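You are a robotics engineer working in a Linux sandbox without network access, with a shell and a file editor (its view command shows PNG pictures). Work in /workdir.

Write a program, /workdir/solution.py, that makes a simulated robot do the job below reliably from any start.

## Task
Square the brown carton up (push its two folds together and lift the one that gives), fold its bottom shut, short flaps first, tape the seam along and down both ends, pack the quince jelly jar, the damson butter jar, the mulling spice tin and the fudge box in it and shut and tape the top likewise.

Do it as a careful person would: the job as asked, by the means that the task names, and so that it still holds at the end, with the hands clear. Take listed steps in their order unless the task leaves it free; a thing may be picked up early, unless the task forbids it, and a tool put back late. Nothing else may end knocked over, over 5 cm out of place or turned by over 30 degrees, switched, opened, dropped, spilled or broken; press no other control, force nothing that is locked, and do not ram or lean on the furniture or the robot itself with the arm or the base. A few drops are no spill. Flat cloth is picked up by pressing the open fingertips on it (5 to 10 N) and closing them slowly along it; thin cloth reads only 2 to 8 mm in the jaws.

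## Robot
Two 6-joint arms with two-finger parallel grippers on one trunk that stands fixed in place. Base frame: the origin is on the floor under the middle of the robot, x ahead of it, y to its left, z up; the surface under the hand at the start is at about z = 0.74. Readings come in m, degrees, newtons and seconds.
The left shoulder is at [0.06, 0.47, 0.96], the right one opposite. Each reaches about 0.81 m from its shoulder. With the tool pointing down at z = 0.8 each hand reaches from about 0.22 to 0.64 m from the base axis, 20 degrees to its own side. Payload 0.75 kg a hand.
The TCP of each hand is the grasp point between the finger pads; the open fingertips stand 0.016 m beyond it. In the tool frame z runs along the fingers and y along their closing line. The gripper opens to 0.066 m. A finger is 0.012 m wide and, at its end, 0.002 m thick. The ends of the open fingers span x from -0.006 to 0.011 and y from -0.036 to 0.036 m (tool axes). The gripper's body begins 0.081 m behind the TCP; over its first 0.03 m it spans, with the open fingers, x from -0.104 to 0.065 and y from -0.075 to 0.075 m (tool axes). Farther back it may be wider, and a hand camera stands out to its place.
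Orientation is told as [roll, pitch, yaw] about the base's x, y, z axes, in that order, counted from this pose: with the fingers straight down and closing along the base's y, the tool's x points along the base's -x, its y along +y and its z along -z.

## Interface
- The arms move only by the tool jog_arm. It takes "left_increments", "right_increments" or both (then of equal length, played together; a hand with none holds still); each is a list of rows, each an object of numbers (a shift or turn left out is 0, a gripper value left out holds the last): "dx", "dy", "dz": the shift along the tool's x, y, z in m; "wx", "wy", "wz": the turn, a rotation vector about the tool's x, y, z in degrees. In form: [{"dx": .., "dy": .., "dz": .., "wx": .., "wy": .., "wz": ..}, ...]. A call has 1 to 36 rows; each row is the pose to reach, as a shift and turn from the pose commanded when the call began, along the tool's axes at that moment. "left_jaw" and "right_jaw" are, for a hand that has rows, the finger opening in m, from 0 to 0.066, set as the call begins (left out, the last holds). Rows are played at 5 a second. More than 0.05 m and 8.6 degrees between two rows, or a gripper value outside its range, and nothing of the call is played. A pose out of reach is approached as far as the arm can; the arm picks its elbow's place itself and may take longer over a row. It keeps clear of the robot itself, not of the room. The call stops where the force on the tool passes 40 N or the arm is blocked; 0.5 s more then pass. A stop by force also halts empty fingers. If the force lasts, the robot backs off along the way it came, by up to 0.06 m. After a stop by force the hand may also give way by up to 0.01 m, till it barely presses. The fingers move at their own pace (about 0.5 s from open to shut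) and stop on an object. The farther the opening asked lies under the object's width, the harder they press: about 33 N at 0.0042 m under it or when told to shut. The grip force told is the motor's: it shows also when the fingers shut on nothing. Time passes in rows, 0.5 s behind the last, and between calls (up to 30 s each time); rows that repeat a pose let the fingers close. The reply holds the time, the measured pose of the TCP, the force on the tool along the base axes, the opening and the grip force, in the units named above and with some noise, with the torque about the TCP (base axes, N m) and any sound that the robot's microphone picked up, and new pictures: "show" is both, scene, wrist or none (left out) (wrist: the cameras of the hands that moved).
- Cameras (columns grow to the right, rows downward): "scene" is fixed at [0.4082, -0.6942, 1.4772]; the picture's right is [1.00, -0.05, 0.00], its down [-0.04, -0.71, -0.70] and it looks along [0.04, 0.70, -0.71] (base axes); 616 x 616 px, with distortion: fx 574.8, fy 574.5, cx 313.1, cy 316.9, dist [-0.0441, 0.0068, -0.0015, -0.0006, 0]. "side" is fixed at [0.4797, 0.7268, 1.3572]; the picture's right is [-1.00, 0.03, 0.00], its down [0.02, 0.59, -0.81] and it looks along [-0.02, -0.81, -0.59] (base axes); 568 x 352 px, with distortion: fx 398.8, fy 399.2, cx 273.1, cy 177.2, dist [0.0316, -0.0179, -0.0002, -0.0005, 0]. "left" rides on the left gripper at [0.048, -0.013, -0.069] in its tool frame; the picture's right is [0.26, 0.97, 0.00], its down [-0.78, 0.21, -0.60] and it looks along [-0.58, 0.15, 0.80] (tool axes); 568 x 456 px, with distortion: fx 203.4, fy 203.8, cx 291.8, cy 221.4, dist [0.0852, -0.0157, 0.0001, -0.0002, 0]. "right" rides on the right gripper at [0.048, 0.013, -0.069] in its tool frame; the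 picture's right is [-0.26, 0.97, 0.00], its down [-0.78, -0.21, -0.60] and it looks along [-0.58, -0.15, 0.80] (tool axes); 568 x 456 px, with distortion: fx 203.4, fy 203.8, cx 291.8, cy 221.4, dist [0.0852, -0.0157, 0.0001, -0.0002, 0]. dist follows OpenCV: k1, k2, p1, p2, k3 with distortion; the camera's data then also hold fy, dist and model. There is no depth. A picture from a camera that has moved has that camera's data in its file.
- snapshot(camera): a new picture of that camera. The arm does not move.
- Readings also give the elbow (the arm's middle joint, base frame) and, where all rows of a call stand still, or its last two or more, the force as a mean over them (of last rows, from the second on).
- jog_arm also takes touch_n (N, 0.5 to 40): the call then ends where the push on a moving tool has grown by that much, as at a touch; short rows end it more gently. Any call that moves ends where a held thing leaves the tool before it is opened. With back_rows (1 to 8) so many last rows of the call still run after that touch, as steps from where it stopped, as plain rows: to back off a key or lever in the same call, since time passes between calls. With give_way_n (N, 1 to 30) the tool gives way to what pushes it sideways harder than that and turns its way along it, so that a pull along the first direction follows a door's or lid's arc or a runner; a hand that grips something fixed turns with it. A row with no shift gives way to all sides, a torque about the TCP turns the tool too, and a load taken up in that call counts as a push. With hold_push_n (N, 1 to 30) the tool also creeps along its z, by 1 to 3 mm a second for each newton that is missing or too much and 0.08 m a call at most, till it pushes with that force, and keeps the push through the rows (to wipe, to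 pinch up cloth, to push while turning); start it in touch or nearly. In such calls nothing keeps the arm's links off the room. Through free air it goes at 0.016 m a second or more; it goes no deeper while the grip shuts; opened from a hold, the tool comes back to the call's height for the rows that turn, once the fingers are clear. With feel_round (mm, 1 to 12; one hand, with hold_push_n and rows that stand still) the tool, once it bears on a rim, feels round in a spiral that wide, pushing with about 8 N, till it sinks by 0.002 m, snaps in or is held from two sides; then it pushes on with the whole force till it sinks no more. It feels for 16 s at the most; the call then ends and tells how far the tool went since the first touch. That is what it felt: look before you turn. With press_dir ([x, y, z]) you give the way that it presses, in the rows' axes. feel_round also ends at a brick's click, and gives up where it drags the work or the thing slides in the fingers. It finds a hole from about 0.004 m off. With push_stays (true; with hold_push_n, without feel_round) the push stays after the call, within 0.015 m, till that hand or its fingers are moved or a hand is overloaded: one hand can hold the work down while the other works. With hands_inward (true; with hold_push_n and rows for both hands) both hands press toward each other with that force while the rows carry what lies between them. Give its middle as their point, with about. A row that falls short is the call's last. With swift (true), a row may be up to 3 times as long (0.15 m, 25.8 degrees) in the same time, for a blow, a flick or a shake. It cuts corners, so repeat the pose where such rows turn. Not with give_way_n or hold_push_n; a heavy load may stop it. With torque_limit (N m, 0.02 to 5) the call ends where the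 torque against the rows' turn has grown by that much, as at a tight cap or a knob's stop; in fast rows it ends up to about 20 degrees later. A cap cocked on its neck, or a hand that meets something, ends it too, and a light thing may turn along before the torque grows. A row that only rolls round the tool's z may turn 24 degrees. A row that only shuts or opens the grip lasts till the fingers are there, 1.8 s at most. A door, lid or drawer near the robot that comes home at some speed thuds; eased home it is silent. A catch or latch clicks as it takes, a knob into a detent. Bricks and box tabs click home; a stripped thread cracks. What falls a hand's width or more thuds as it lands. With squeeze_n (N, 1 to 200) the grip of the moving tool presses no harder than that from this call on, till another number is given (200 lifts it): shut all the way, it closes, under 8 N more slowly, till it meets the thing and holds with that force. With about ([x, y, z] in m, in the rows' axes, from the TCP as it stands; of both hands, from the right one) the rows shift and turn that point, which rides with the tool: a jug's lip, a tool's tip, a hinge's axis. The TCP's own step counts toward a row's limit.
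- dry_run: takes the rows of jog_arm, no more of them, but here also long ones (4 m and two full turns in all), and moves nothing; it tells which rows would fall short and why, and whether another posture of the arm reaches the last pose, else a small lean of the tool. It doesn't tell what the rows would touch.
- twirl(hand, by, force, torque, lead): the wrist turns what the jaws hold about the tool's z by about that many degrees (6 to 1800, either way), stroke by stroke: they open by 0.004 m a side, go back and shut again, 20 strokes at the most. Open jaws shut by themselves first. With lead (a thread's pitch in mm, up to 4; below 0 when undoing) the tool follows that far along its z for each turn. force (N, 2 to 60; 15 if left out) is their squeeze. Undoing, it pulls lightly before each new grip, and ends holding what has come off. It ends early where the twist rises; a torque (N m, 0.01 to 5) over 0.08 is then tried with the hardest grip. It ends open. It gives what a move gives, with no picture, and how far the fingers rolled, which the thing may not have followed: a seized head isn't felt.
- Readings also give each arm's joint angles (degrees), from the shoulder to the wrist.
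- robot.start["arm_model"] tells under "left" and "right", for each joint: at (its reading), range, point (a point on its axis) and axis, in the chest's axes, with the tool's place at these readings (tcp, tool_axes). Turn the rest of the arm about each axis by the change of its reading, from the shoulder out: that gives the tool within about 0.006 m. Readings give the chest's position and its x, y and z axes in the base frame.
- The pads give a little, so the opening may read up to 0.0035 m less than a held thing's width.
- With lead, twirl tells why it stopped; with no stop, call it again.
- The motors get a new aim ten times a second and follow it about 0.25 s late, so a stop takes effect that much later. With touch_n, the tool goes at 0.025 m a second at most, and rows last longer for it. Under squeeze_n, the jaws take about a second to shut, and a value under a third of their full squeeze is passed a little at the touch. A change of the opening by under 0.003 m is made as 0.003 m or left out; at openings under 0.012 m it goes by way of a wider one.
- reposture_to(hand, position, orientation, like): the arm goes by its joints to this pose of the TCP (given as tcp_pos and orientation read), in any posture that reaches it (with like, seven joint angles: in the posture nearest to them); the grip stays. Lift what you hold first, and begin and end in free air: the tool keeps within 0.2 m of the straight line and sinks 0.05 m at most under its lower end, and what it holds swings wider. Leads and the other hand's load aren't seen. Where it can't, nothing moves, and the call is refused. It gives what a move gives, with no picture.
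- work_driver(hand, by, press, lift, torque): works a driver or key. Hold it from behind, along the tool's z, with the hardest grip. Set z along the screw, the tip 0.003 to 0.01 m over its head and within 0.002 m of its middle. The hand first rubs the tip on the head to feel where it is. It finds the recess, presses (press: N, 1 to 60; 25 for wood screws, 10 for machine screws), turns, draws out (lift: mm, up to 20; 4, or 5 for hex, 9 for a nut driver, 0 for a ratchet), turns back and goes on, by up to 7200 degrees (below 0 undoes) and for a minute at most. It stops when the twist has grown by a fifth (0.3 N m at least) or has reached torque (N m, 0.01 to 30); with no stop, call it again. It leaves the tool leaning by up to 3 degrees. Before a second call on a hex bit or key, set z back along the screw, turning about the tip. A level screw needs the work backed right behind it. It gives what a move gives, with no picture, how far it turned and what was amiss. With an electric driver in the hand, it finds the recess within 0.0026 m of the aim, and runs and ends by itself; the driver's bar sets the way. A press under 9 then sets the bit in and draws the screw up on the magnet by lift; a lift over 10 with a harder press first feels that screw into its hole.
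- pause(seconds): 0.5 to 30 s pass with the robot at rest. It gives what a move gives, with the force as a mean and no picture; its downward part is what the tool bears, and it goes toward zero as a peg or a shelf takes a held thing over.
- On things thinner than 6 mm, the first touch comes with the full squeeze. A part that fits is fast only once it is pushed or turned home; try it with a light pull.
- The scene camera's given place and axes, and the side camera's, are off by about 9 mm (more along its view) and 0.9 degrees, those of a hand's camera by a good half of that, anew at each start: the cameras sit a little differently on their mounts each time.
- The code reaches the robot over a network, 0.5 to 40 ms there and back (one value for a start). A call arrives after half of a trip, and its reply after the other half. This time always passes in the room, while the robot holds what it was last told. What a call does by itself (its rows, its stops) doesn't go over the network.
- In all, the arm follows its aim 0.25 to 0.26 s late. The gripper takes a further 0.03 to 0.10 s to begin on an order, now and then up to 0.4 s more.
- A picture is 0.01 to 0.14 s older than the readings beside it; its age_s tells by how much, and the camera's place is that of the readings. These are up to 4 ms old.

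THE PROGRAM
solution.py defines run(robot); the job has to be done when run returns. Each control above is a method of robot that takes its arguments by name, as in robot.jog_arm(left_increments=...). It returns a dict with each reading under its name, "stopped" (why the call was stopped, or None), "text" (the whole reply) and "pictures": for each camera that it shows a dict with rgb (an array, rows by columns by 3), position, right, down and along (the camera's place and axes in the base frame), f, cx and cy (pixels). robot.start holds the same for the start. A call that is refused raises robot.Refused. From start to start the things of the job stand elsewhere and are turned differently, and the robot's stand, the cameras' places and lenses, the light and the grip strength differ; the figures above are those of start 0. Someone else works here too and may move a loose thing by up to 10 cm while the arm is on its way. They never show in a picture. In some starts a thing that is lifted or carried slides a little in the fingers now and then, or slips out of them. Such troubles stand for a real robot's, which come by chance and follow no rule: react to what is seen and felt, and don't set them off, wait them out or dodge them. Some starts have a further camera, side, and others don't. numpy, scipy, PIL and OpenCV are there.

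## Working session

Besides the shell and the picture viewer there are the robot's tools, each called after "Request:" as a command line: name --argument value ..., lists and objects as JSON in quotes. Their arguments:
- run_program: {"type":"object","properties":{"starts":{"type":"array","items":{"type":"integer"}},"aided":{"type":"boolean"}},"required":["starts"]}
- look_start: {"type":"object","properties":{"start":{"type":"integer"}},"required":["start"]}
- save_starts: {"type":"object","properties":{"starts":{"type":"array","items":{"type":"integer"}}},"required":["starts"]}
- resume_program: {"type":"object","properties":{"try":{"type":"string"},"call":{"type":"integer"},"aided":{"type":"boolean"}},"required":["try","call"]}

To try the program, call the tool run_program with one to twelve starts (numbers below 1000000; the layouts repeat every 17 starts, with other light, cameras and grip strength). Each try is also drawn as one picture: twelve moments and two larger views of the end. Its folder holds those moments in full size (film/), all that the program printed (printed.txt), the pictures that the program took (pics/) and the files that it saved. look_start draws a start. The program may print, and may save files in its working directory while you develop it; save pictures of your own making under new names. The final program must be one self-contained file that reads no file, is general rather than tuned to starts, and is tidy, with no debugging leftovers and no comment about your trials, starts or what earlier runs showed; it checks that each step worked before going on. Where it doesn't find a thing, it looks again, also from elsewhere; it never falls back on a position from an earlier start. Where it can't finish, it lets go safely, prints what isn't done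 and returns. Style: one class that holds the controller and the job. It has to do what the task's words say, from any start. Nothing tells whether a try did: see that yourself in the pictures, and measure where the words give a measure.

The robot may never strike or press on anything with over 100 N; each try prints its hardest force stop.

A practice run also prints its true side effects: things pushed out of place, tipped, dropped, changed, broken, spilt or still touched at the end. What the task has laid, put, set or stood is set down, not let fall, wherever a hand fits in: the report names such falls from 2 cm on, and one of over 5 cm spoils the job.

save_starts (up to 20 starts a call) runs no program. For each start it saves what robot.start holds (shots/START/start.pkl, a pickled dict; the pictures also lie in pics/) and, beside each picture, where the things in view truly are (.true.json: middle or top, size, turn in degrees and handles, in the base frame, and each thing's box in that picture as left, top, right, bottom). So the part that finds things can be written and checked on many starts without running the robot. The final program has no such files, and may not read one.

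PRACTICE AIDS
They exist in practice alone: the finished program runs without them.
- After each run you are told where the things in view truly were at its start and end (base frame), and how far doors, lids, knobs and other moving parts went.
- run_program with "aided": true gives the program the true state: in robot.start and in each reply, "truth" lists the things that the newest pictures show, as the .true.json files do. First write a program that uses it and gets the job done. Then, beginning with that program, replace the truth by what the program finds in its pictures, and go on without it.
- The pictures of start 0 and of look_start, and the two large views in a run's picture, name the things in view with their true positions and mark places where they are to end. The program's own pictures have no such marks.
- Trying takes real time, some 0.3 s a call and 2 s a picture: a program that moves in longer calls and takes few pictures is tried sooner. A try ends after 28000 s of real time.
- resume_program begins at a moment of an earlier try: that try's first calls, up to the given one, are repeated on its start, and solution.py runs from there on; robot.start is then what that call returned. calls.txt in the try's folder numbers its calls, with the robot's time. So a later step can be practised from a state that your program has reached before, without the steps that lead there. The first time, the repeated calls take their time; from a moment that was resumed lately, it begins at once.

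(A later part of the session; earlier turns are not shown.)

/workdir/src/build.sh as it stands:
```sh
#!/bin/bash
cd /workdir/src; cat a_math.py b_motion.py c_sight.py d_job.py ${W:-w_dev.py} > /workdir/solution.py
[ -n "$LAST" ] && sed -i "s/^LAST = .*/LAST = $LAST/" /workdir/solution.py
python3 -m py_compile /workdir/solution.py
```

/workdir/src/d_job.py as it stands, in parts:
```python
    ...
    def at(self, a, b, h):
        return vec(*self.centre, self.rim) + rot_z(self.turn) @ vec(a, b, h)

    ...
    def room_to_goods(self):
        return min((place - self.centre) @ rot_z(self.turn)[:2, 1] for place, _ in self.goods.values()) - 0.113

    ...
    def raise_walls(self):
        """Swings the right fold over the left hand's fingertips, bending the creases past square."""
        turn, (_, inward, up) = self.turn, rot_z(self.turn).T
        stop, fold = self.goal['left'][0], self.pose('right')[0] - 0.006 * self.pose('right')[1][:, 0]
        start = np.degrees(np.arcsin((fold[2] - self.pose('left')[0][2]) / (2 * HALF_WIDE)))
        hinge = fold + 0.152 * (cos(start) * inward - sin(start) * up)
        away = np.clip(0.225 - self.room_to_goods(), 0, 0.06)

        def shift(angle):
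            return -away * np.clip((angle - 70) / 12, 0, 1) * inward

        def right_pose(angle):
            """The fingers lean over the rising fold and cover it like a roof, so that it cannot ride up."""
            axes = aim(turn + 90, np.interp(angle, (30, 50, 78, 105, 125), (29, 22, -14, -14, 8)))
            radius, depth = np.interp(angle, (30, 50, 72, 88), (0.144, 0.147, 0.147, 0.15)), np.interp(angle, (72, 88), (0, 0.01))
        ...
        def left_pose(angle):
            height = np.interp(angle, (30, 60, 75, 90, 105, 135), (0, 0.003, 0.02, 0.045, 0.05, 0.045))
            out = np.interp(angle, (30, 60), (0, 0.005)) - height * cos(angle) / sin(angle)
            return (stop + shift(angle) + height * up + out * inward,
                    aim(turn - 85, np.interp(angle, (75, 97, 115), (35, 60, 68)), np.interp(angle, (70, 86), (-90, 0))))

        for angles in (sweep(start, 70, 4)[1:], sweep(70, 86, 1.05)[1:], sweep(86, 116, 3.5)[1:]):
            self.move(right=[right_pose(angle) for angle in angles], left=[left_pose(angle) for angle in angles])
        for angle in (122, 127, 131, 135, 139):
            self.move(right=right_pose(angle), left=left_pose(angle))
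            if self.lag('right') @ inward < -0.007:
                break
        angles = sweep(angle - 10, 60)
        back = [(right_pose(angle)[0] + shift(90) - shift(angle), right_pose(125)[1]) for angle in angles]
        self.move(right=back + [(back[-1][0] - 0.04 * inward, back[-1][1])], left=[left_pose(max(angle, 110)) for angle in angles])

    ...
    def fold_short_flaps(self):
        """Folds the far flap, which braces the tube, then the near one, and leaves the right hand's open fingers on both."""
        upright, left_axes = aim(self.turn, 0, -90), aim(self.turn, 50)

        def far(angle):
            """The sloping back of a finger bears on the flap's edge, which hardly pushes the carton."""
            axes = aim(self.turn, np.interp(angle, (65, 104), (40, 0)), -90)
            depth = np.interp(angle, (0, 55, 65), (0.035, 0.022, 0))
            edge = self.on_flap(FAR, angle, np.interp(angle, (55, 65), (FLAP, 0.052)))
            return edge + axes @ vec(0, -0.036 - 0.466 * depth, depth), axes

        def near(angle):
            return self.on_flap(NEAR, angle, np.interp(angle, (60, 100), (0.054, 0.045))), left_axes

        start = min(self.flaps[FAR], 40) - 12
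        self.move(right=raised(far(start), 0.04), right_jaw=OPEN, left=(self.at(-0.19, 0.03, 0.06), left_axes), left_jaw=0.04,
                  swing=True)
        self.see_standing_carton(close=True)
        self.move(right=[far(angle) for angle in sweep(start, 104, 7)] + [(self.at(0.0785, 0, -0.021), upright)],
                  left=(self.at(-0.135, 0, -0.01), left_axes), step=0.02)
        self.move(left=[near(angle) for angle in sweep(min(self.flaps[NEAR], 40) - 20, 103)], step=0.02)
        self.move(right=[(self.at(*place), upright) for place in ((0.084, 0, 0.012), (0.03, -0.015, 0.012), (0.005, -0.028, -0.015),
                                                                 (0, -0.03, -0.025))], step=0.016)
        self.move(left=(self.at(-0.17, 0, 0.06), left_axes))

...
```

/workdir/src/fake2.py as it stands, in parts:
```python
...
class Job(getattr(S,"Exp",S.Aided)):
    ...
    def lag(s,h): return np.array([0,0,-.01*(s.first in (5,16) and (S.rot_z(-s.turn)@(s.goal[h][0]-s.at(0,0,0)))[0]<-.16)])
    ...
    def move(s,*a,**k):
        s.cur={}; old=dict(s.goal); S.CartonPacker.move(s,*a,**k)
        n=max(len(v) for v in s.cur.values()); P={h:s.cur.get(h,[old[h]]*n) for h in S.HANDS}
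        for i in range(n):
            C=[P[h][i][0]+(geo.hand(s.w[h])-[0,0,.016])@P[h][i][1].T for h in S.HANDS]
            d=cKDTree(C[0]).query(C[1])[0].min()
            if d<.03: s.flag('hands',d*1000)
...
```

View /tmp/m.png

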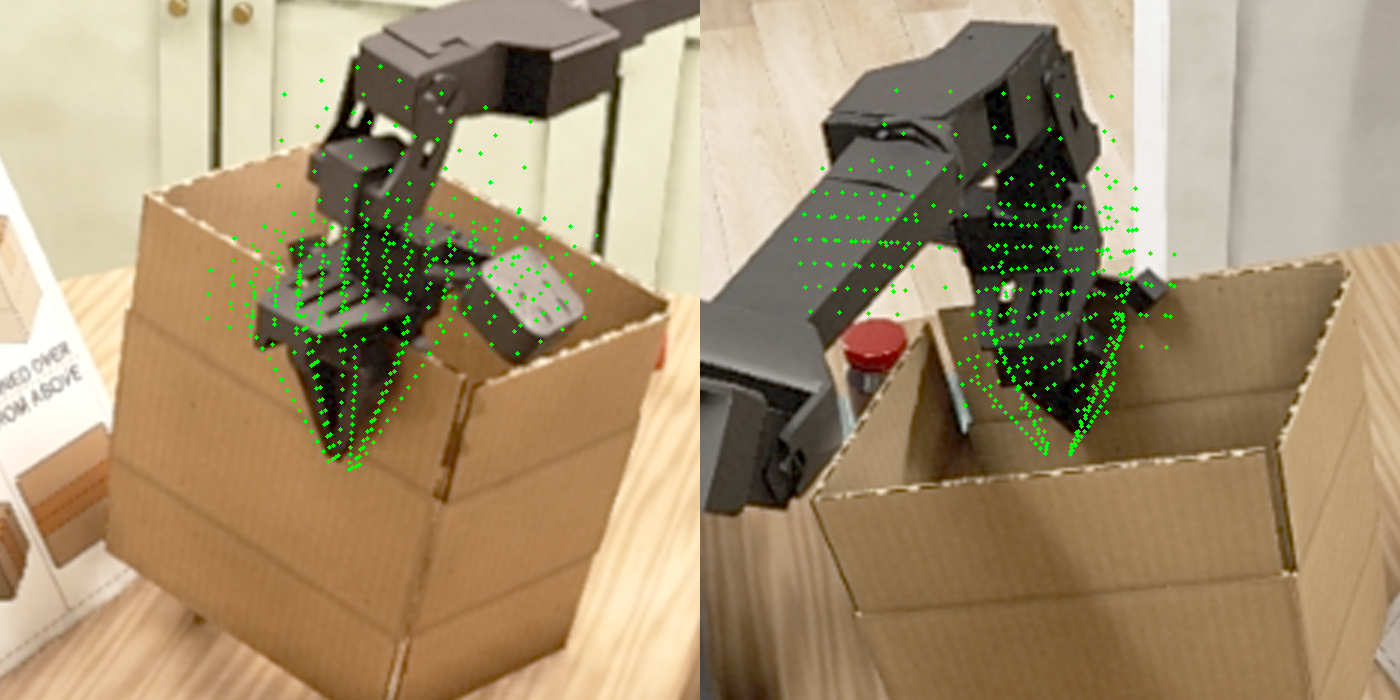

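```bash
cd /workdir/src; python3 - <<'EOF'
s=open('d_job.py').read()
s=s.replace("away = np.clip(0.225 - self.room_to_goods(), 0, 0.06)","away = np.clip(0.24 - self.room_to_goods(), 0, 0.07)")
s=s.replace("np.interp(angle, (75, 97, 115), (35, 60, 68))","np.interp(angle, (75, 100), (35, 62))")
s=s.replace("for angle in (122, 127, 131, 135, 139):","for angle in (121, 125, 129, 133, 137):").replace("if self.lag('right') @ inward < -0.007:","if self.lag('right') @ (up - inward) > 0.009:")
s=s.replace('''        self.move(right=[(self.at(*place), upright) for place in ((0.084, 0, 0.012), (0.03, -0.015, 0.012), (0.005, -0.028, -0.015),
                                                                 (0, -0.03, -0.025))], step=0.016)
''','''        self.move(right=[(self.at(*place), upright) for place in ((0.086, 0, 0), (0.086, 0, 0.06), (0.04, -0.012, 0.062))])
        self.move(right=[(self.at(*place), upright) for place in ((0.019, -0.015, 0.034), (0.005, -0.02, 0.005), (0.002, -0.028, -0.025))],
                  step=0.012)
''')
open('d_job.py','w').write(s)
EOF
bash build.sh; python3 fake2.py 0 10 16 9 2>&1 | grep -v "q6\|push_folds" | cut -c1-150
```

```text
0 ok 510; 10 ok 522; 16 ok 527; 9 ok 526; 
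2 stand_up 473 right platform : 0:20 10:16 16:16 9:16
2 stand_up 475 right platform : 10:17 16:17 9:17
2 take 285 right platform : 10:20 16:20 9:20
3 fold_right_flap 565 right fast joint : 0:-21 10:-24 16:-24 9:-24
3 fold_short_flaps 534 hands : 0:15 10:15 16:15 9:15
3 hold_seam 585 hands : 0:28 10:28 16:28 9:28
3 hold_seam 588 right fast joint : 0:-15 10:-17 16:-17 9:-17
3 twist_left_flap 552 left platform : 10:20 16:20 9:20
5 lay_tape 670 left fast joint : 10:-16 16:-16 9:-16
10 pick 786 left quince jar : 9:9
10 take 285 left quince jar : 9:9
14 fold_right_flap 565 right fast joint : 0:-25 10:-26 16:-26 9:-26
14 fold_short_flaps 530 left platform : 0:13 10:13 16:13 9:13
14 fold_short_flaps 534 hands : 0:15 10:15 16:15 9:15
14 hold_seam 580 left platform : 0:15 10:10 16:10 9:10
14 hold_seam 581 left platform : 0:11 10:7 16:7 9:7
14 hold_seam 588 right fast joint : 0:-15 10:-16 16:-16 9:-16
14 twist_left_flap 552 left platform : 0:15 10:10 16:10 9:10
16 lay_tape 665 right platform : 0:7 10:7 16:7 9:7
16 lay_tape 670 left fast joint : 0:-19 10:-19 16:-19 9:-19
```

Request:
run_program --starts '[0,1,3,5,11,15]' --aided true

```text
start 0: the program ran to its end; ended at 414 s after 353 calls; force stops 1, the hardest at 40 N; side effects: gift carton right is still touched; picture: runs/059_start0/film.png
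truly, at the start (base frame, m): brown carton middle [0.47, -0.14, 0.742], turned -90.0 degrees; quince jelly jar middle [0.616, 0.315, 0.784], turned -86.0 degrees; brown carton inside top [0.425, -0.14, 0.818], turned -90.0 degrees; damson butter jar middle [0.614, 0.225, 0.784], turned -86.0 degrees; mulling spice tin middle [0.516, 0.318, 0.773], turned -100.0 degrees; fudge box middle [0.514, 0.228, 0.766], turned -89.0 degrees; brown carton left bottom flap middle [0.385, -0.105, 0.748], turned to 0.0 degrees (shut 90.0, open 0.0); brown carton front bottom flap middle [0.381, -0.14, 0.742], turned to 0.0 degrees (shut 90.0, open 0.0); brown carton left wall middle [0.47, -0.105, 0.748], turned to 2.0 degrees (shut 90.0, open 0.0); brown carton back bottom flap middle [0.381, -0.29, 0.751], turned to 0.0 degrees (shut 90.0, open 0.0); brown carton left top flap middle [0.555, -0.105, 0.748], turned to 0.0 degrees (shut 90.0, open 0.0); brown carton front top flap middle [0.559, -0.14, 0.742], turned to 0.0 degrees (shut 90.0, open 0.0); brown carton back wall middle [0.47, -0.29, 0.751], turned to 178.0 degrees (shut 90.0, open 0.0); brown carton right bottom flap middle [0.385, -0.325, 0.744], turned to -0.0 degrees (shut 90.0, open 0.0); brown carton right wall middle [0.47, -0.325, 0.744], turned to 2.0 degrees (shut 90.0, open 0.0); brown carton back top flap middle [0.559, -0.29, 0.751], turned to 0.0 degrees (shut 90.0, open 0.0)
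truly, at the end (base frame, m): brown carton middle [0.343, -0.182, 0.792], turned 137.0 degrees; quince jelly jar middle [0.411, -0.099, 0.78], turned -173.0 degrees; damson butter jar middle [0.35, -0.081, 0.783], turned 75.0 degrees; fudge box middle [0.428, -0.177, 0.765], turned 136.0 degrees; brown carton right top flap middle [0.312, -0.048, 0.877], turned to -0.0 degrees (shut 90.0, open 0.0); brown carton right wall middle [0.312, -0.048, 0.792], turned to 88.7 degrees (shut 90.0, open 0.0); brown carton left top flap middle [0.476, -0.199, 0.877], turned to 1.4 degrees (shut 90.0, open 0.0); brown carton right bottom flap middle [0.341, -0.073, 0.746], turned to 89.8 degrees (shut 90.0, open 0.0); brown carton front top flap middle [0.346, -0.178, 0.881], turned to 6.6 degrees (shut 90.0, open 0.0); brown carton left wall middle [0.477, -0.2, 0.792], turned to 88.7 degrees (shut 90.0, open 0.0); brown carton back top flap middle [0.442, -0.07, 0.881], turned to 6.7 degrees (shut 90.0, open 0.0); brown carton back wall middle [0.445, -0.067, 0.792], turned to 91.3 degrees (shut 90.0, open 0.0); brown carton back bottom flap middle [0.419, -0.095, 0.742], turned to 90.1 degrees (shut 90.0, open 0.0); brown carton left bottom flap middle [0.448, -0.175, 0.746], turned to 89.8 degrees (shut 90.0, open 0.0); carton leaflet middle [0.77, -0.075, 0.873], turned -78.0 degrees; red tape gun middle [0.552, -0.564, 0.769], turned -5.0 degrees
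truly, parts that move: brown carton left bottom flap turns from 90 (shut) to 0 (open) degrees: 0 at the start, 0 to 107.5 on the way, 89.8 at the end; brown carton front bottom flap turns from 90 (shut) to 0 (open) degrees: 0 at the start, -2.2 to 90.3 on the way, 90.2 at the end; brown carton left wall turns from 90 (shut) to 0 (open) degrees: 2 at the start, 2 to 135 on the way, 88.7 at the end; brown carton back bottom flap turns from 90 (shut) to 0 (open) degrees: 0 at the start, -1.5 to 90.3 on the way, 90.1 at the end; brown carton left top flap turns from 90 (shut) to 0 (open) degrees: 0 at the start, -1.5 to 1.4 on the way, 1.4 at the end; brown carton front top flap turns from 90 (shut) to 0 (open) degrees: 0 at the start, -109.4 to 36.2 on the way, 6.6 at the end; brown carton back wall turns from 90 (shut) to 0 (open) degrees: 178 at the start, 45 to 178 on the way, 91.3 at the end; brown carton right bottom flap turns from 90 (shut) to 0 (open) degrees: -0 at the start, -0 to 105.5 on the way, 89.8 at the end

start 1: the program ran to its end; ended at 382 s after 337 calls; force stops 1, the hardest at 40 N; side effects: gift carton right is still touched; picture: runs/059_start1/film.png
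truly, at the start (base frame, m): brown carton middle [0.42, -0.14, 0.742], turned -90.0 degrees; quince jelly jar middle [0.458, 0.311, 0.784], turned -84.0 degrees; brown carton inside top [0.375, -0.14, 0.818], turned -90.0 degrees; damson butter jar middle [0.459, 0.221, 0.784], turned -84.0 degrees; mulling spice tin middle [0.358, 0.31, 0.773], turned -98.0 degrees; fudge box middle [0.359, 0.22, 0.766], turned -87.0 degrees; brown carton left bottom flap middle [0.335, -0.105, 0.748], turned to 0.0 degrees (shut 90.0, open 0.0); brown carton front bottom flap middle [0.331, -0.14, 0.742], turned to 0.0 degrees (shut 90.0, open 0.0); preserves board middle [0.409, 0.265, 0.744], turned -90.0 degrees; brown carton left wall middle [0.42, -0.105, 0.748], turned to 2.0 degrees (shut 90.0, open 0.0); brown carton back bottom flap middle [0.331, -0.29, 0.751], turned to 0.0 degrees (shut 90.0, open 0.0); brown carton right bottom flap middle [0.335, -0.325, 0.744], turned to -0.0 degrees (shut 90.0, open 0.0); brown carton back wall middle [0.42, -0.29, 0.751], turned to 178.0 degrees (shut 90.0, open 0.0); brown carton left top flap middle [0.505, -0.105, 0.748], turned to 0.0 degrees (shut 90.0, open 0.0); brown carton front top flap middle [0.509, -0.14, 0.742], turned to 0.0 degrees (shut 90.0, open 0.0); brown carton right wall middle [0.42, -0.325, 0.744], turned to 2.0 degrees (shut 90.0, open 0.0)
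truly, at the end (base frame, m): brown carton middle [0.32, -0.2, 0.792], turned 149.0 degrees; damson butter jar middle [0.311, -0.086, 0.783], turned 92.0 degrees; mulling spice tin middle [0.346, -0.158, 0.769], turned -169.0 degrees; fudge box middle [0.415, -0.173, 0.765], turned 147.0 degrees; brown carton right top flap middle [0.265, -0.078, 0.877], turned to -0.0 degrees (shut 90.0, open 0.0); brown carton right wall middle [0.265, -0.078, 0.792], turned to 91.6 degrees (shut 90.0, open 0.0); brown carton left top flap middle [0.456, -0.191, 0.877], turned to 2.2 degrees (shut 90.0, open 0.0); brown carton right bottom flap middle [0.297, -0.098, 0.746], turned to 89.8 degrees (shut 90.0, open 0.0); brown carton front top flap middle [0.322, -0.196, 0.881], turned to 6.6 degrees (shut 90.0, open 0.0); brown carton back top flap middle [0.4, -0.073, 0.881], turned to 6.1 degrees (shut 90.0, open 0.0); brown carton left wall middle [0.457, -0.192, 0.792], turned to 91.6 degrees (shut 90.0, open 0.0); brown carton back wall middle [0.402, -0.07, 0.792], turned to 88.4 degrees (shut 90.0, open 0.0); brown carton front bottom flap middle [0.339, -0.167, 0.742], turned to 90.1 degrees (shut 90.0, open 0.0); brown carton back bottom flap middle [0.383, -0.103, 0.742], turned to 90.1 degrees (shut 90.0, open 0.0); brown carton left bottom flap middle [0.425, -0.172, 0.746], turned to 89.8 degrees (shut 90.0, open 0.0); carton leaflet middle [0.757, -0.254, 0.873], turned -90.0 degrees
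truly, parts that move: brown carton left bottom flap turns from 90 (shut) to 0 (open) degrees: 0 at the start, 0 to 102.2 on the way, 89.8 at the end; brown carton front bottom flap turns from 90 (shut) to 0 (open) degrees: 0 at the start, -2.2 to 90.3 on the way, 90.1 at the end; brown carton left wall turns from 90 (shut) to 0 (open) degrees: 2 at the start, 2 to 135 on the way, 91.6 at the end; brown carton back bottom flap turns from 90 (shut) to 0 (open) degrees: 0 at the start, -1 to 90.3 on the way, 90.1 at the end; brown carton right bottom flap turns from 90 (shut) to 0 (open) degrees: -0 at the start, -0 to 107.2 on the way, 89.8 at the end; brown carton back wall turns from 90 (shut) to 0 (open) degrees: 178 at the start, 45 to 178 on the way, 88.4 at the end; brown carton left top flap turns from 90 (shut) to 0 (open) degrees: 0 at the start, -3.6 to 2.2 on the way, 2.2 at the end; brown carton front top flap turns from 90 (shut) to 0 (open) degrees: 0 at the start, -110.3 to 35.4 on the way, 6.6 at the end

start 3: the program ran to its end; ended at 105 s after 100 calls; force stops 1, the hardest at 40 N; side effects: gift carton right bottom is still touched; gift carton left bottom is still touched; gift carton back bottom is still touched; picture: runs/059_start3/film.png
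truly, at the start (base frame, m): brown carton middle [0.37, -0.19, 0.742], turned -90.0 degrees; quince jelly jar middle [0.373, 0.185, 0.784], turned 82.0 degrees; brown carton inside top [0.325, -0.19, 0.818], turned -90.0 degrees; damson butter jar middle [0.395, 0.272, 0.784], turned 82.0 degrees; mulling spice tin middle [0.47, 0.161, 0.773], turned 68.0 degrees; fudge box middle [0.492, 0.248, 0.766], turned 79.0 degrees; brown carton left bottom flap middle [0.285, -0.155, 0.748], turned to 0.0 degrees (shut 90.0, open 0.0); brown carton left wall middle [0.37, -0.155, 0.748], turned to 2.0 degrees (shut 90.0, open 0.0); brown carton front bottom flap middle [0.281, -0.19, 0.742], turned to 0.0 degrees (shut 90.0, open 0.0); preserves board middle [0.432, 0.216, 0.744], turned 76.0 degrees; brown carton left top flap middle [0.455, -0.155, 0.748], turned to 0.0 degrees (shut 90.0, open 0.0); brown carton front top flap middle [0.459, -0.19, 0.742], turned to 0.0 degrees (shut 90.0, open 0.0); brown carton back bottom flap middle [0.281, -0.34, 0.751], turned to 0.0 degrees (shut 90.0, open 0.0); brown carton back wall middle [0.37, -0.34, 0.751], turned to 178.0 degrees (shut 90.0, open 0.0); brown carton back top flap middle [0.459, -0.34, 0.751], turned to 0.0 degrees (shut 90.0, open 0.0); carton leaflet middle [0.688, -0.175, 0.873], turned -90.0 degrees
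truly, at the end (base frame, m): brown carton middle [0.293, -0.23, 0.871], turned 16.0 degrees; quince jelly jar middle [0.373, 0.185, 0.784], turned 82.0 degrees; brown carton inside top [0.271, -0.154, 0.912], turned 16.0 degrees; damson butter jar middle [0.395, 0.272, 0.784], turned 82.0 degrees; mulling spice tin middle [0.47, 0.161, 0.773], turned 68.0 degrees; fudge box middle [0.492, 0.248, 0.766], turned 79.0 degrees; brown carton right bottom flap middle [0.425, -0.125, 0.955], turned to 22.6 degrees (shut 90.0, open 0.0); brown carton back bottom flap middle [0.365, -0.079, 0.953], turned to -27.8 degrees (shut 90.0, open 0.0); brown carton back wall middle [0.373, -0.1, 0.869], turned to 138.1 degrees (shut 90.0, open 0.0); brown carton right wall middle [0.441, -0.136, 0.874], turned to 41.8 degrees (shut 90.0, open 0.0); brown carton left bottom flap middle [0.226, -0.192, 0.952], turned to 6.7 degrees (shut 90.0, open 0.0); brown carton front bottom flap middle [0.29, -0.228, 0.96], turned to -3.3 degrees (shut 90.0, open 0.0); brown carton left wall middle [0.226, -0.193, 0.867], turned to 41.8 degrees (shut 90.0, open 0.0); brown carton back top flap middle [0.378, -0.105, 0.781], turned to 2.6 degrees (shut 90.0, open 0.0); brown carton right top flap middle [0.445, -0.14, 0.789], turned to -0.0 degrees (shut 90.0, open 0.0); brown carton left top flap middle [0.23, -0.197, 0.782], turned to 0.6 degrees (shut 90.0, open 0.0)
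truly, parts that move: brown carton left bottom flap turns from 90 (shut) to 0 (open) degrees: 0 at the start, 0 to 6.8 on the way, 6.7 at the end; brown carton left wall turns from 90 (shut) to 0 (open) degrees: 2 at the start, 2 to 120.8 on the way, 41.8 at the end; brown carton front bottom flap turns from 90 (shut) to 0 (open) degrees: 0 at the start, -3.5 to 0.1 on the way, -3.3 at the end; brown carton left top flap turns from 90 (shut) to 0 (open) degrees: 0 at the start, 0 to 0.6 on the way, 0.6 at the end; brown carton front top flap turns from 90 (shut) to 0 (open) degrees: 0 at the start, 0 to 1.5 on the way, 0.8 at the end; brown carton back bottom flap turns from 90 (shut) to 0 (open) degrees: 0 at the start, -27.8 to 1.2 on the way, -27.8 at the end; brown carton back wall turns from 90 (shut) to 0 (open) degrees: 178 at the start, 59.2 to 178 on the way, 138.1 at the end; brown carton back top flap turns from 90 (shut) to 0 (open) degrees: 0 at the start, 0 to 4.1 on the way, 2.6 at the end

start 5: the program ran to its end; ended at 126 s after 125 calls; force stops 1, the hardest at 40 N; side effects: gift carton back bottom is still touched; gift carton front bottom is still touched; gift carton does not stay where it was left; picture: runs/059_start5/film.png
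truly, at the start (base frame, m): brown carton middle [0.42, -0.14, 0.742], turned -90.0 degrees; quince jelly jar middle [0.538, 0.287, 0.784], turned -96.0 degrees; brown carton inside top [0.375, -0.14, 0.818], turned -90.0 degrees; damson butter jar middle [0.519, 0.199, 0.784], turned -96.0 degrees; mulling spice tin middle [0.44, 0.308, 0.773], turned -110.0 degrees; fudge box middle [0.421, 0.22, 0.766], turned -99.0 degrees; brown carton left bottom flap middle [0.335, -0.105, 0.748], turned to 0.0 degrees (shut 90.0, open 0.0); brown carton front bottom flap middle [0.331, -0.14, 0.742], turned to 0.0 degrees (shut 90.0, open 0.0); brown carton left wall middle [0.42, -0.105, 0.748], turned to 2.0 degrees (shut 90.0, open 0.0); brown carton left top flap middle [0.505, -0.105, 0.748], turned to 0.0 degrees (shut 90.0, open 0.0); brown carton front top flap middle [0.509, -0.14, 0.742], turned to 0.0 degrees (shut 90.0, open 0.0); brown carton back bottom flap middle [0.331, -0.29, 0.751], turned to 0.0 degrees (shut 90.0, open 0.0); brown carton back wall middle [0.42, -0.29, 0.751], turned to 178.0 degrees (shut 90.0, open 0.0); brown carton right bottom flap middle [0.335, -0.325, 0.744], turned to -0.0 degrees (shut 90.0, open 0.0); preserves board middle [0.48, 0.254, 0.744], turned -102.0 degrees; brown carton back top flap middle [0.509, -0.29, 0.751], turned to 0.0 degrees (shut 90.0, open 0.0)
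truly, at the end (base frame, m): brown carton middle [0.371, -0.173, 0.866], turned -4.0 degrees; quince jelly jar middle [0.538, 0.287, 0.784], turned -96.0 degrees; brown carton inside top [0.376, -0.097, 0.911], turned -4.0 degrees; damson butter jar middle [0.519, 0.199, 0.784], turned -96.0 degrees; mulling spice tin middle [0.44, 0.308, 0.773], turned -110.0 degrees; fudge box middle [0.421, 0.22, 0.766], turned -99.0 degrees; brown carton front bottom flap middle [0.37, -0.174, 0.955], turned to 0.3 degrees (shut 90.0, open 0.0); brown carton left bottom flap middle [0.305, -0.094, 0.92], turned to 80.2 degrees (shut 90.0, open 0.0); brown carton left wall middle [0.268, -0.089, 0.866], turned to 87.3 degrees (shut 90.0, open 0.0); brown carton back bottom flap middle [0.386, -0.041, 0.95], turned to 31.3 degrees (shut 90.0, open 0.0); brown carton back wall middle [0.388, -0.021, 0.867], turned to 92.7 degrees (shut 90.0, open 0.0); brown carton left top flap middle [0.267, -0.089, 0.781], turned to -1.4 degrees (shut 90.0, open 0.0); brown carton right bottom flap middle [0.453, -0.101, 0.909], turned to 97.2 degrees (shut 90.0, open 0.0); brown carton front top flap middle [0.371, -0.167, 0.778], turned to 8.6 degrees (shut 90.0, open 0.0); brown carton back top flap middle [0.389, -0.02, 0.778], turned to -1.0 degrees (shut 90.0, open 0.0); brown carton right wall middle [0.491, -0.105, 0.867], turned to 87.3 degrees (shut 90.0, open 0.0)
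truly, parts that move: brown carton left bottom flap turns from 90 (shut) to 0 (open) degrees: 0 at the start, 0 to 113.8 on the way, 80.2 at the end; brown carton front bottom flap turns from 90 (shut) to 0 (open) degrees: 0 at the start, -10.1 to 0.3 on the way, 0.3 at the end; brown carton left wall turns from 90 (shut) to 0 (open) degrees: 2 at the start, 2 to 135 on the way, 87.3 at the end; brown carton left top flap turns from 90 (shut) to 0 (open) degrees: 0 at the start, -2.2 to 0 on the way, -1.4 at the end; brown carton front top flap turns from 90 (shut) to 0 (open) degrees: 0 at the start, -0.2 to 18.7 on the way, 8.6 at the end; brown carton back bottom flap turns from 90 (shut) to 0 (open) degrees: 0 at the start, -3.9 to 31.3 on the way, 31.3 at the end; brown carton back wall turns from 90 (shut) to 0 (open) degrees: 178 at the start, 45 to 178 on the way, 92.7 at the end; brown carton right bottom flap turns from 90 (shut) to 0 (open) degrees: -0 at the start, -0 to 107 on the way, 97.2 at the end

start 11: the program ran to its end; ended at 378 s after 344 calls; force stops 1, the hardest at 40 N; side effects: gift carton right is still touched; picture: runs/059_start11/film.png
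truly, at the start (base frame, m): brown carton middle [0.42, -0.04, 0.742], turned -90.0 degrees; quince jelly jar middle [0.421, 0.304, 0.784], turned 176.0 degrees; brown carton inside top [0.375, -0.04, 0.818], turned -90.0 degrees; damson butter jar middle [0.333, 0.32, 0.784], turned 176.0 degrees; mulling spice tin middle [0.439, 0.402, 0.773], turned 162.0 degrees; fudge box middle [0.351, 0.418, 0.766], turned 173.0 degrees; brown carton left bottom flap middle [0.335, -0.005, 0.748], turned to 0.0 degrees (shut 90.0, open 0.0); brown carton front bottom flap middle [0.331, -0.04, 0.742], turned to 0.0 degrees (shut 90.0, open 0.0); brown carton left wall middle [0.42, -0.005, 0.748], turned to 2.0 degrees (shut 90.0, open 0.0); preserves board middle [0.386, 0.361, 0.744], turned 170.0 degrees; brown carton back bottom flap middle [0.331, -0.19, 0.751], turned to 0.0 degrees (shut 90.0, open 0.0); brown carton left top flap middle [0.505, -0.005, 0.748], turned to 0.0 degrees (shut 90.0, open 0.0); brown carton back wall middle [0.42, -0.19, 0.751], turned to 178.0 degrees (shut 90.0, open 0.0); brown carton front top flap middle [0.509, -0.04, 0.742], turned to 0.0 degrees (shut 90.0, open 0.0); brown carton right bottom flap middle [0.335, -0.225, 0.744], turned to -0.0 degrees (shut 90.0, open 0.0); brown carton right wall middle [0.42, -0.225, 0.744], turned to 2.0 degrees (shut 90.0, open 0.0)
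truly, at the end (base frame, m): brown carton middle [0.329, -0.202, 0.794], turned 150.0 degrees; quince jelly jar middle [0.382, -0.099, 0.78], turned 107.0 degrees; damson butter jar middle [0.311, -0.09, 0.784], turned -3.0 degrees; mulling spice tin middle [0.348, -0.157, 0.769], turned 5.0 degrees; fudge box middle [0.417, -0.174, 0.766], turned 147.0 degrees; brown carton right top flap middle [0.27, -0.078, 0.878], turned to -0.0 degrees (shut 90.0, open 0.0); brown carton right wall middle [0.269, -0.079, 0.793], turned to 88.9 degrees (shut 90.0, open 0.0); brown carton left top flap middle [0.463, -0.19, 0.878], turned to 1.4 degrees (shut 90.0, open 0.0); brown carton right bottom flap middle [0.302, -0.098, 0.746], turned to 89.7 degrees (shut 90.0, open 0.0); brown carton back top flap middle [0.402, -0.07, 0.881], turned to 5.9 degrees (shut 90.0, open 0.0); brown carton back wall middle [0.403, -0.068, 0.792], turned to 91.1 degrees (shut 90.0, open 0.0); brown carton left wall middle [0.463, -0.191, 0.793], turned to 88.9 degrees (shut 90.0, open 0.0); brown carton front top flap middle [0.331, -0.197, 0.883], turned to 6.7 degrees (shut 90.0, open 0.0); brown carton back bottom flap middle [0.384, -0.101, 0.742], turned to 90.1 degrees (shut 90.0, open 0.0); brown carton left bottom flap middle [0.429, -0.173, 0.746], turned to 89.7 degrees (shut 90.0, open 0.0); red tape gun middle [0.457, -0.386, 0.769], turned -9.0 degrees
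truly, parts that move: brown carton left bottom flap turns from 90 (shut) to 0 (open) degrees: 0 at the start, 0 to 108.1 on the way, 89.7 at the end; brown carton front bottom flap turns from 90 (shut) to 0 (open) degrees: 0 at the start, -2.3 to 90.3 on the way, 89.3 at the end; brown carton left wall turns from 90 (shut) to 0 (open) degrees: 2 at the start, 2 to 135 on the way, 88.9 at the end; brown carton back bottom flap turns from 90 (shut) to 0 (open) degrees: 0 at the start, -3.8 to 90.3 on the way, 90.1 at the end; brown carton left top flap turns from 90 (shut) to 0 (open) degrees: 0 at the start, -2.1 to 1.7 on the way, 1.4 at the end; brown carton back wall turns from 90 (shut) to 0 (open) degrees: 178 at the start, 45 to 178 on the way, 91.1 at the end; brown carton front top flap turns from 90 (shut) to 0 (open) degrees: 0 at the start, -112.8 to 29.6 on the way, 6.7 at the end; brown carton right bottom flap turns from 90 (shut) to 0 (open) degrees: -0 at the start, -0 to 105.6 on the way, 89.7 at the end

start 15: the program ran to its end; ended at 120 s after 120 calls; force stops 1, the hardest at 40 N; side effects: gift carton back bottom is still touched; gift carton front bottom is still touched; gift carton does not stay where it was left; picture: runs/059_start15/film.png
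truly, at the start (base frame, m): brown carton middle [0.37, -0.09, 0.742], turned -90.0 degrees; quince jelly jar middle [0.442, 0.271, 0.784], turned 91.0 degrees; brown carton inside top [0.325, -0.09, 0.818], turned -90.0 degrees; damson butter jar middle [0.45, 0.36, 0.784], turned 91.0 degrees; mulling spice tin middle [0.542, 0.262, 0.773], turned 77.0 degrees; fudge box middle [0.55, 0.351, 0.766], turned 88.0 degrees; brown carton left bottom flap middle [0.285, -0.055, 0.748], turned to 0.0 degrees (shut 90.0, open 0.0); brown carton front bottom flap middle [0.281, -0.09, 0.742], turned to 0.0 degrees (shut 90.0, open 0.0); preserves board middle [0.496, 0.311, 0.744], turned 85.0 degrees; brown carton left wall middle [0.37, -0.055, 0.748], turned to 2.0 degrees (shut 90.0, open 0.0); brown carton left top flap middle [0.455, -0.055, 0.748], turned to 0.0 degrees (shut 90.0, open 0.0); brown carton back bottom flap middle [0.281, -0.24, 0.751], turned to 0.0 degrees (shut 90.0, open 0.0); brown carton front top flap middle [0.459, -0.09, 0.742], turned to 0.0 degrees (shut 90.0, open 0.0); brown carton back wall middle [0.37, -0.24, 0.751], turned to 178.0 degrees (shut 90.0, open 0.0); brown carton right bottom flap middle [0.285, -0.275, 0.744], turned to -0.0 degrees (shut 90.0, open 0.0); brown carton right wall middle [0.37, -0.275, 0.744], turned to 2.0 degrees (shut 90.0, open 0.0)
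truly, at the end (base frame, m): brown carton middle [0.406, -0.216, 0.867], turned -1.0 degrees; quince jelly jar middle [0.442, 0.271, 0.784], turned 91.0 degrees; brown carton inside top [0.408, -0.14, 0.913], turned -1.0 degrees; damson butter jar middle [0.45, 0.36, 0.784], turned 91.0 degrees; mulling spice tin middle [0.542, 0.262, 0.773], turned 77.0 degrees; fudge box middle [0.55, 0.351, 0.766], turned 88.0 degrees; brown carton front bottom flap middle [0.405, -0.218, 0.956], turned to -1.2 degrees (shut 90.0, open 0.0); brown carton left bottom flap middle [0.328, -0.136, 0.901], turned to 110.6 degrees (shut 90.0, open 0.0); brown carton back bottom flap middle [0.401, -0.079, 0.954], turned to 24.2 degrees (shut 90.0, open 0.0); brown carton left wall middle [0.293, -0.136, 0.867], turned to 92.8 degrees (shut 90.0, open 0.0); brown carton back wall middle [0.403, -0.062, 0.869], turned to 87.2 degrees (shut 90.0, open 0.0); brown carton right bottom flap middle [0.478, -0.143, 0.925], turned to 76.5 degrees (shut 90.0, open 0.0); brown carton left top flap middle [0.294, -0.135, 0.782], turned to -0.0 degrees (shut 90.0, open 0.0); brown carton front top flap middle [0.408, -0.211, 0.779], turned to 6.1 degrees (shut 90.0, open 0.0); brown carton back top flap middle [0.404, -0.062, 0.78], turned to 0.8 degrees (shut 90.0, open 0.0); brown carton right wall middle [0.516, -0.142, 0.87], turned to 92.8 degrees (shut 90.0, open 0.0)
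truly, parts that move: brown carton left bottom flap turns from 90 (shut) to 0 (open) degrees: 0 at the start, 0 to 110.9 on the way, 110.6 at the end; brown carton front bottom flap turns from 90 (shut) to 0 (open) degrees: 0 at the start, -2.8 to 0.4 on the way, -1.2 at the end; brown carton left wall turns from 90 (shut) to 0 (open) degrees: 2 at the start, 2 to 135 on the way, 92.8 at the end; brown carton left top flap turns from 90 (shut) to 0 (open) degrees: 0 at the start, 0 to 0 on the way, -0 at the end; brown carton back bottom flap turns from 90 (shut) to 0 (open) degrees: 0 at the start, -1.5 to 24.2 on the way, 24.2 at the end; brown carton front top flap turns from 90 (shut) to 0 (open) degrees: 0 at the start, 0 to 17.7 on the way, 6.1 at the end; brown carton back wall turns from 90 (shut) to 0 (open) degrees: 178 at the start, 45 to 178 on the way, 87.2 at the end; brown carton right bottom flap turns from 90 (shut) to 0 (open) degrees: -0 at the start, -0 to 108.4 on the way, 76.5 at the end
```

```bash
cd /workdir; ls; ls runs | tail -30; wc -l src/*.py; cat src/build.sh; cat dev/lg.sh
```

```text
__pycache__
dev
pics
runs
shots
solution.py
src
start0
057_start0
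057_start1
057_start10
057_start11
057_start12
057_start14
057_start15
057_start2
057_start4
057_start5
057_start6
057_start7
058_start10
058_start11
058_start12
058_start13
058_start14
058_start15
058_start16
058_start3
058_start4
058_start5
058_start8
058_start9
059_start0
059_start1
059_start11
059_start15
059_start3
059_start5
  134 src/a_math.py
  173 src/b_motion.py
    3 src/c_sight.py
  568 src/d_job.py
  120 src/fake2.py
   14 src/t1.py
   11 src/t2.py
  199 src/w_dev.py
   26 src/x_flip.py
   36 src/x_pop.py
   19 src/x_sh.py
 1303 total
#!/bin/bash
cd /workdir/src; cat a_math.py b_motion.py c_sight.py d_job.py ${W:-w_dev.py} > /workdir/solution.py
[ -n "$LAST" ] && sed -i "s/^LAST = .*/LAST = $LAST/" /workdir/solution.py
python3 -m py_compile /workdir/solution.py
#!/bin/bash
# lg.sh run-glob step [pattern]: the log from that step on
for d in /workdir/runs/$1; do echo "# $(basename $d)"; sed -n "/^=== $2 /,\$p" $d/out.txt | grep -E "${3:-.}" | grep -v -E '^ +(\^|~|self\.|File|try|steps|paths|return|raise)' | sed -E 's/ S\(/(/; s/fold_//; s/_flaps//; s/ t=[0-9.]+//; s/\[ +/[/g; s/  +/ /g; s/-0 /0 /g' | cut -c1-${W:-190}; done
```

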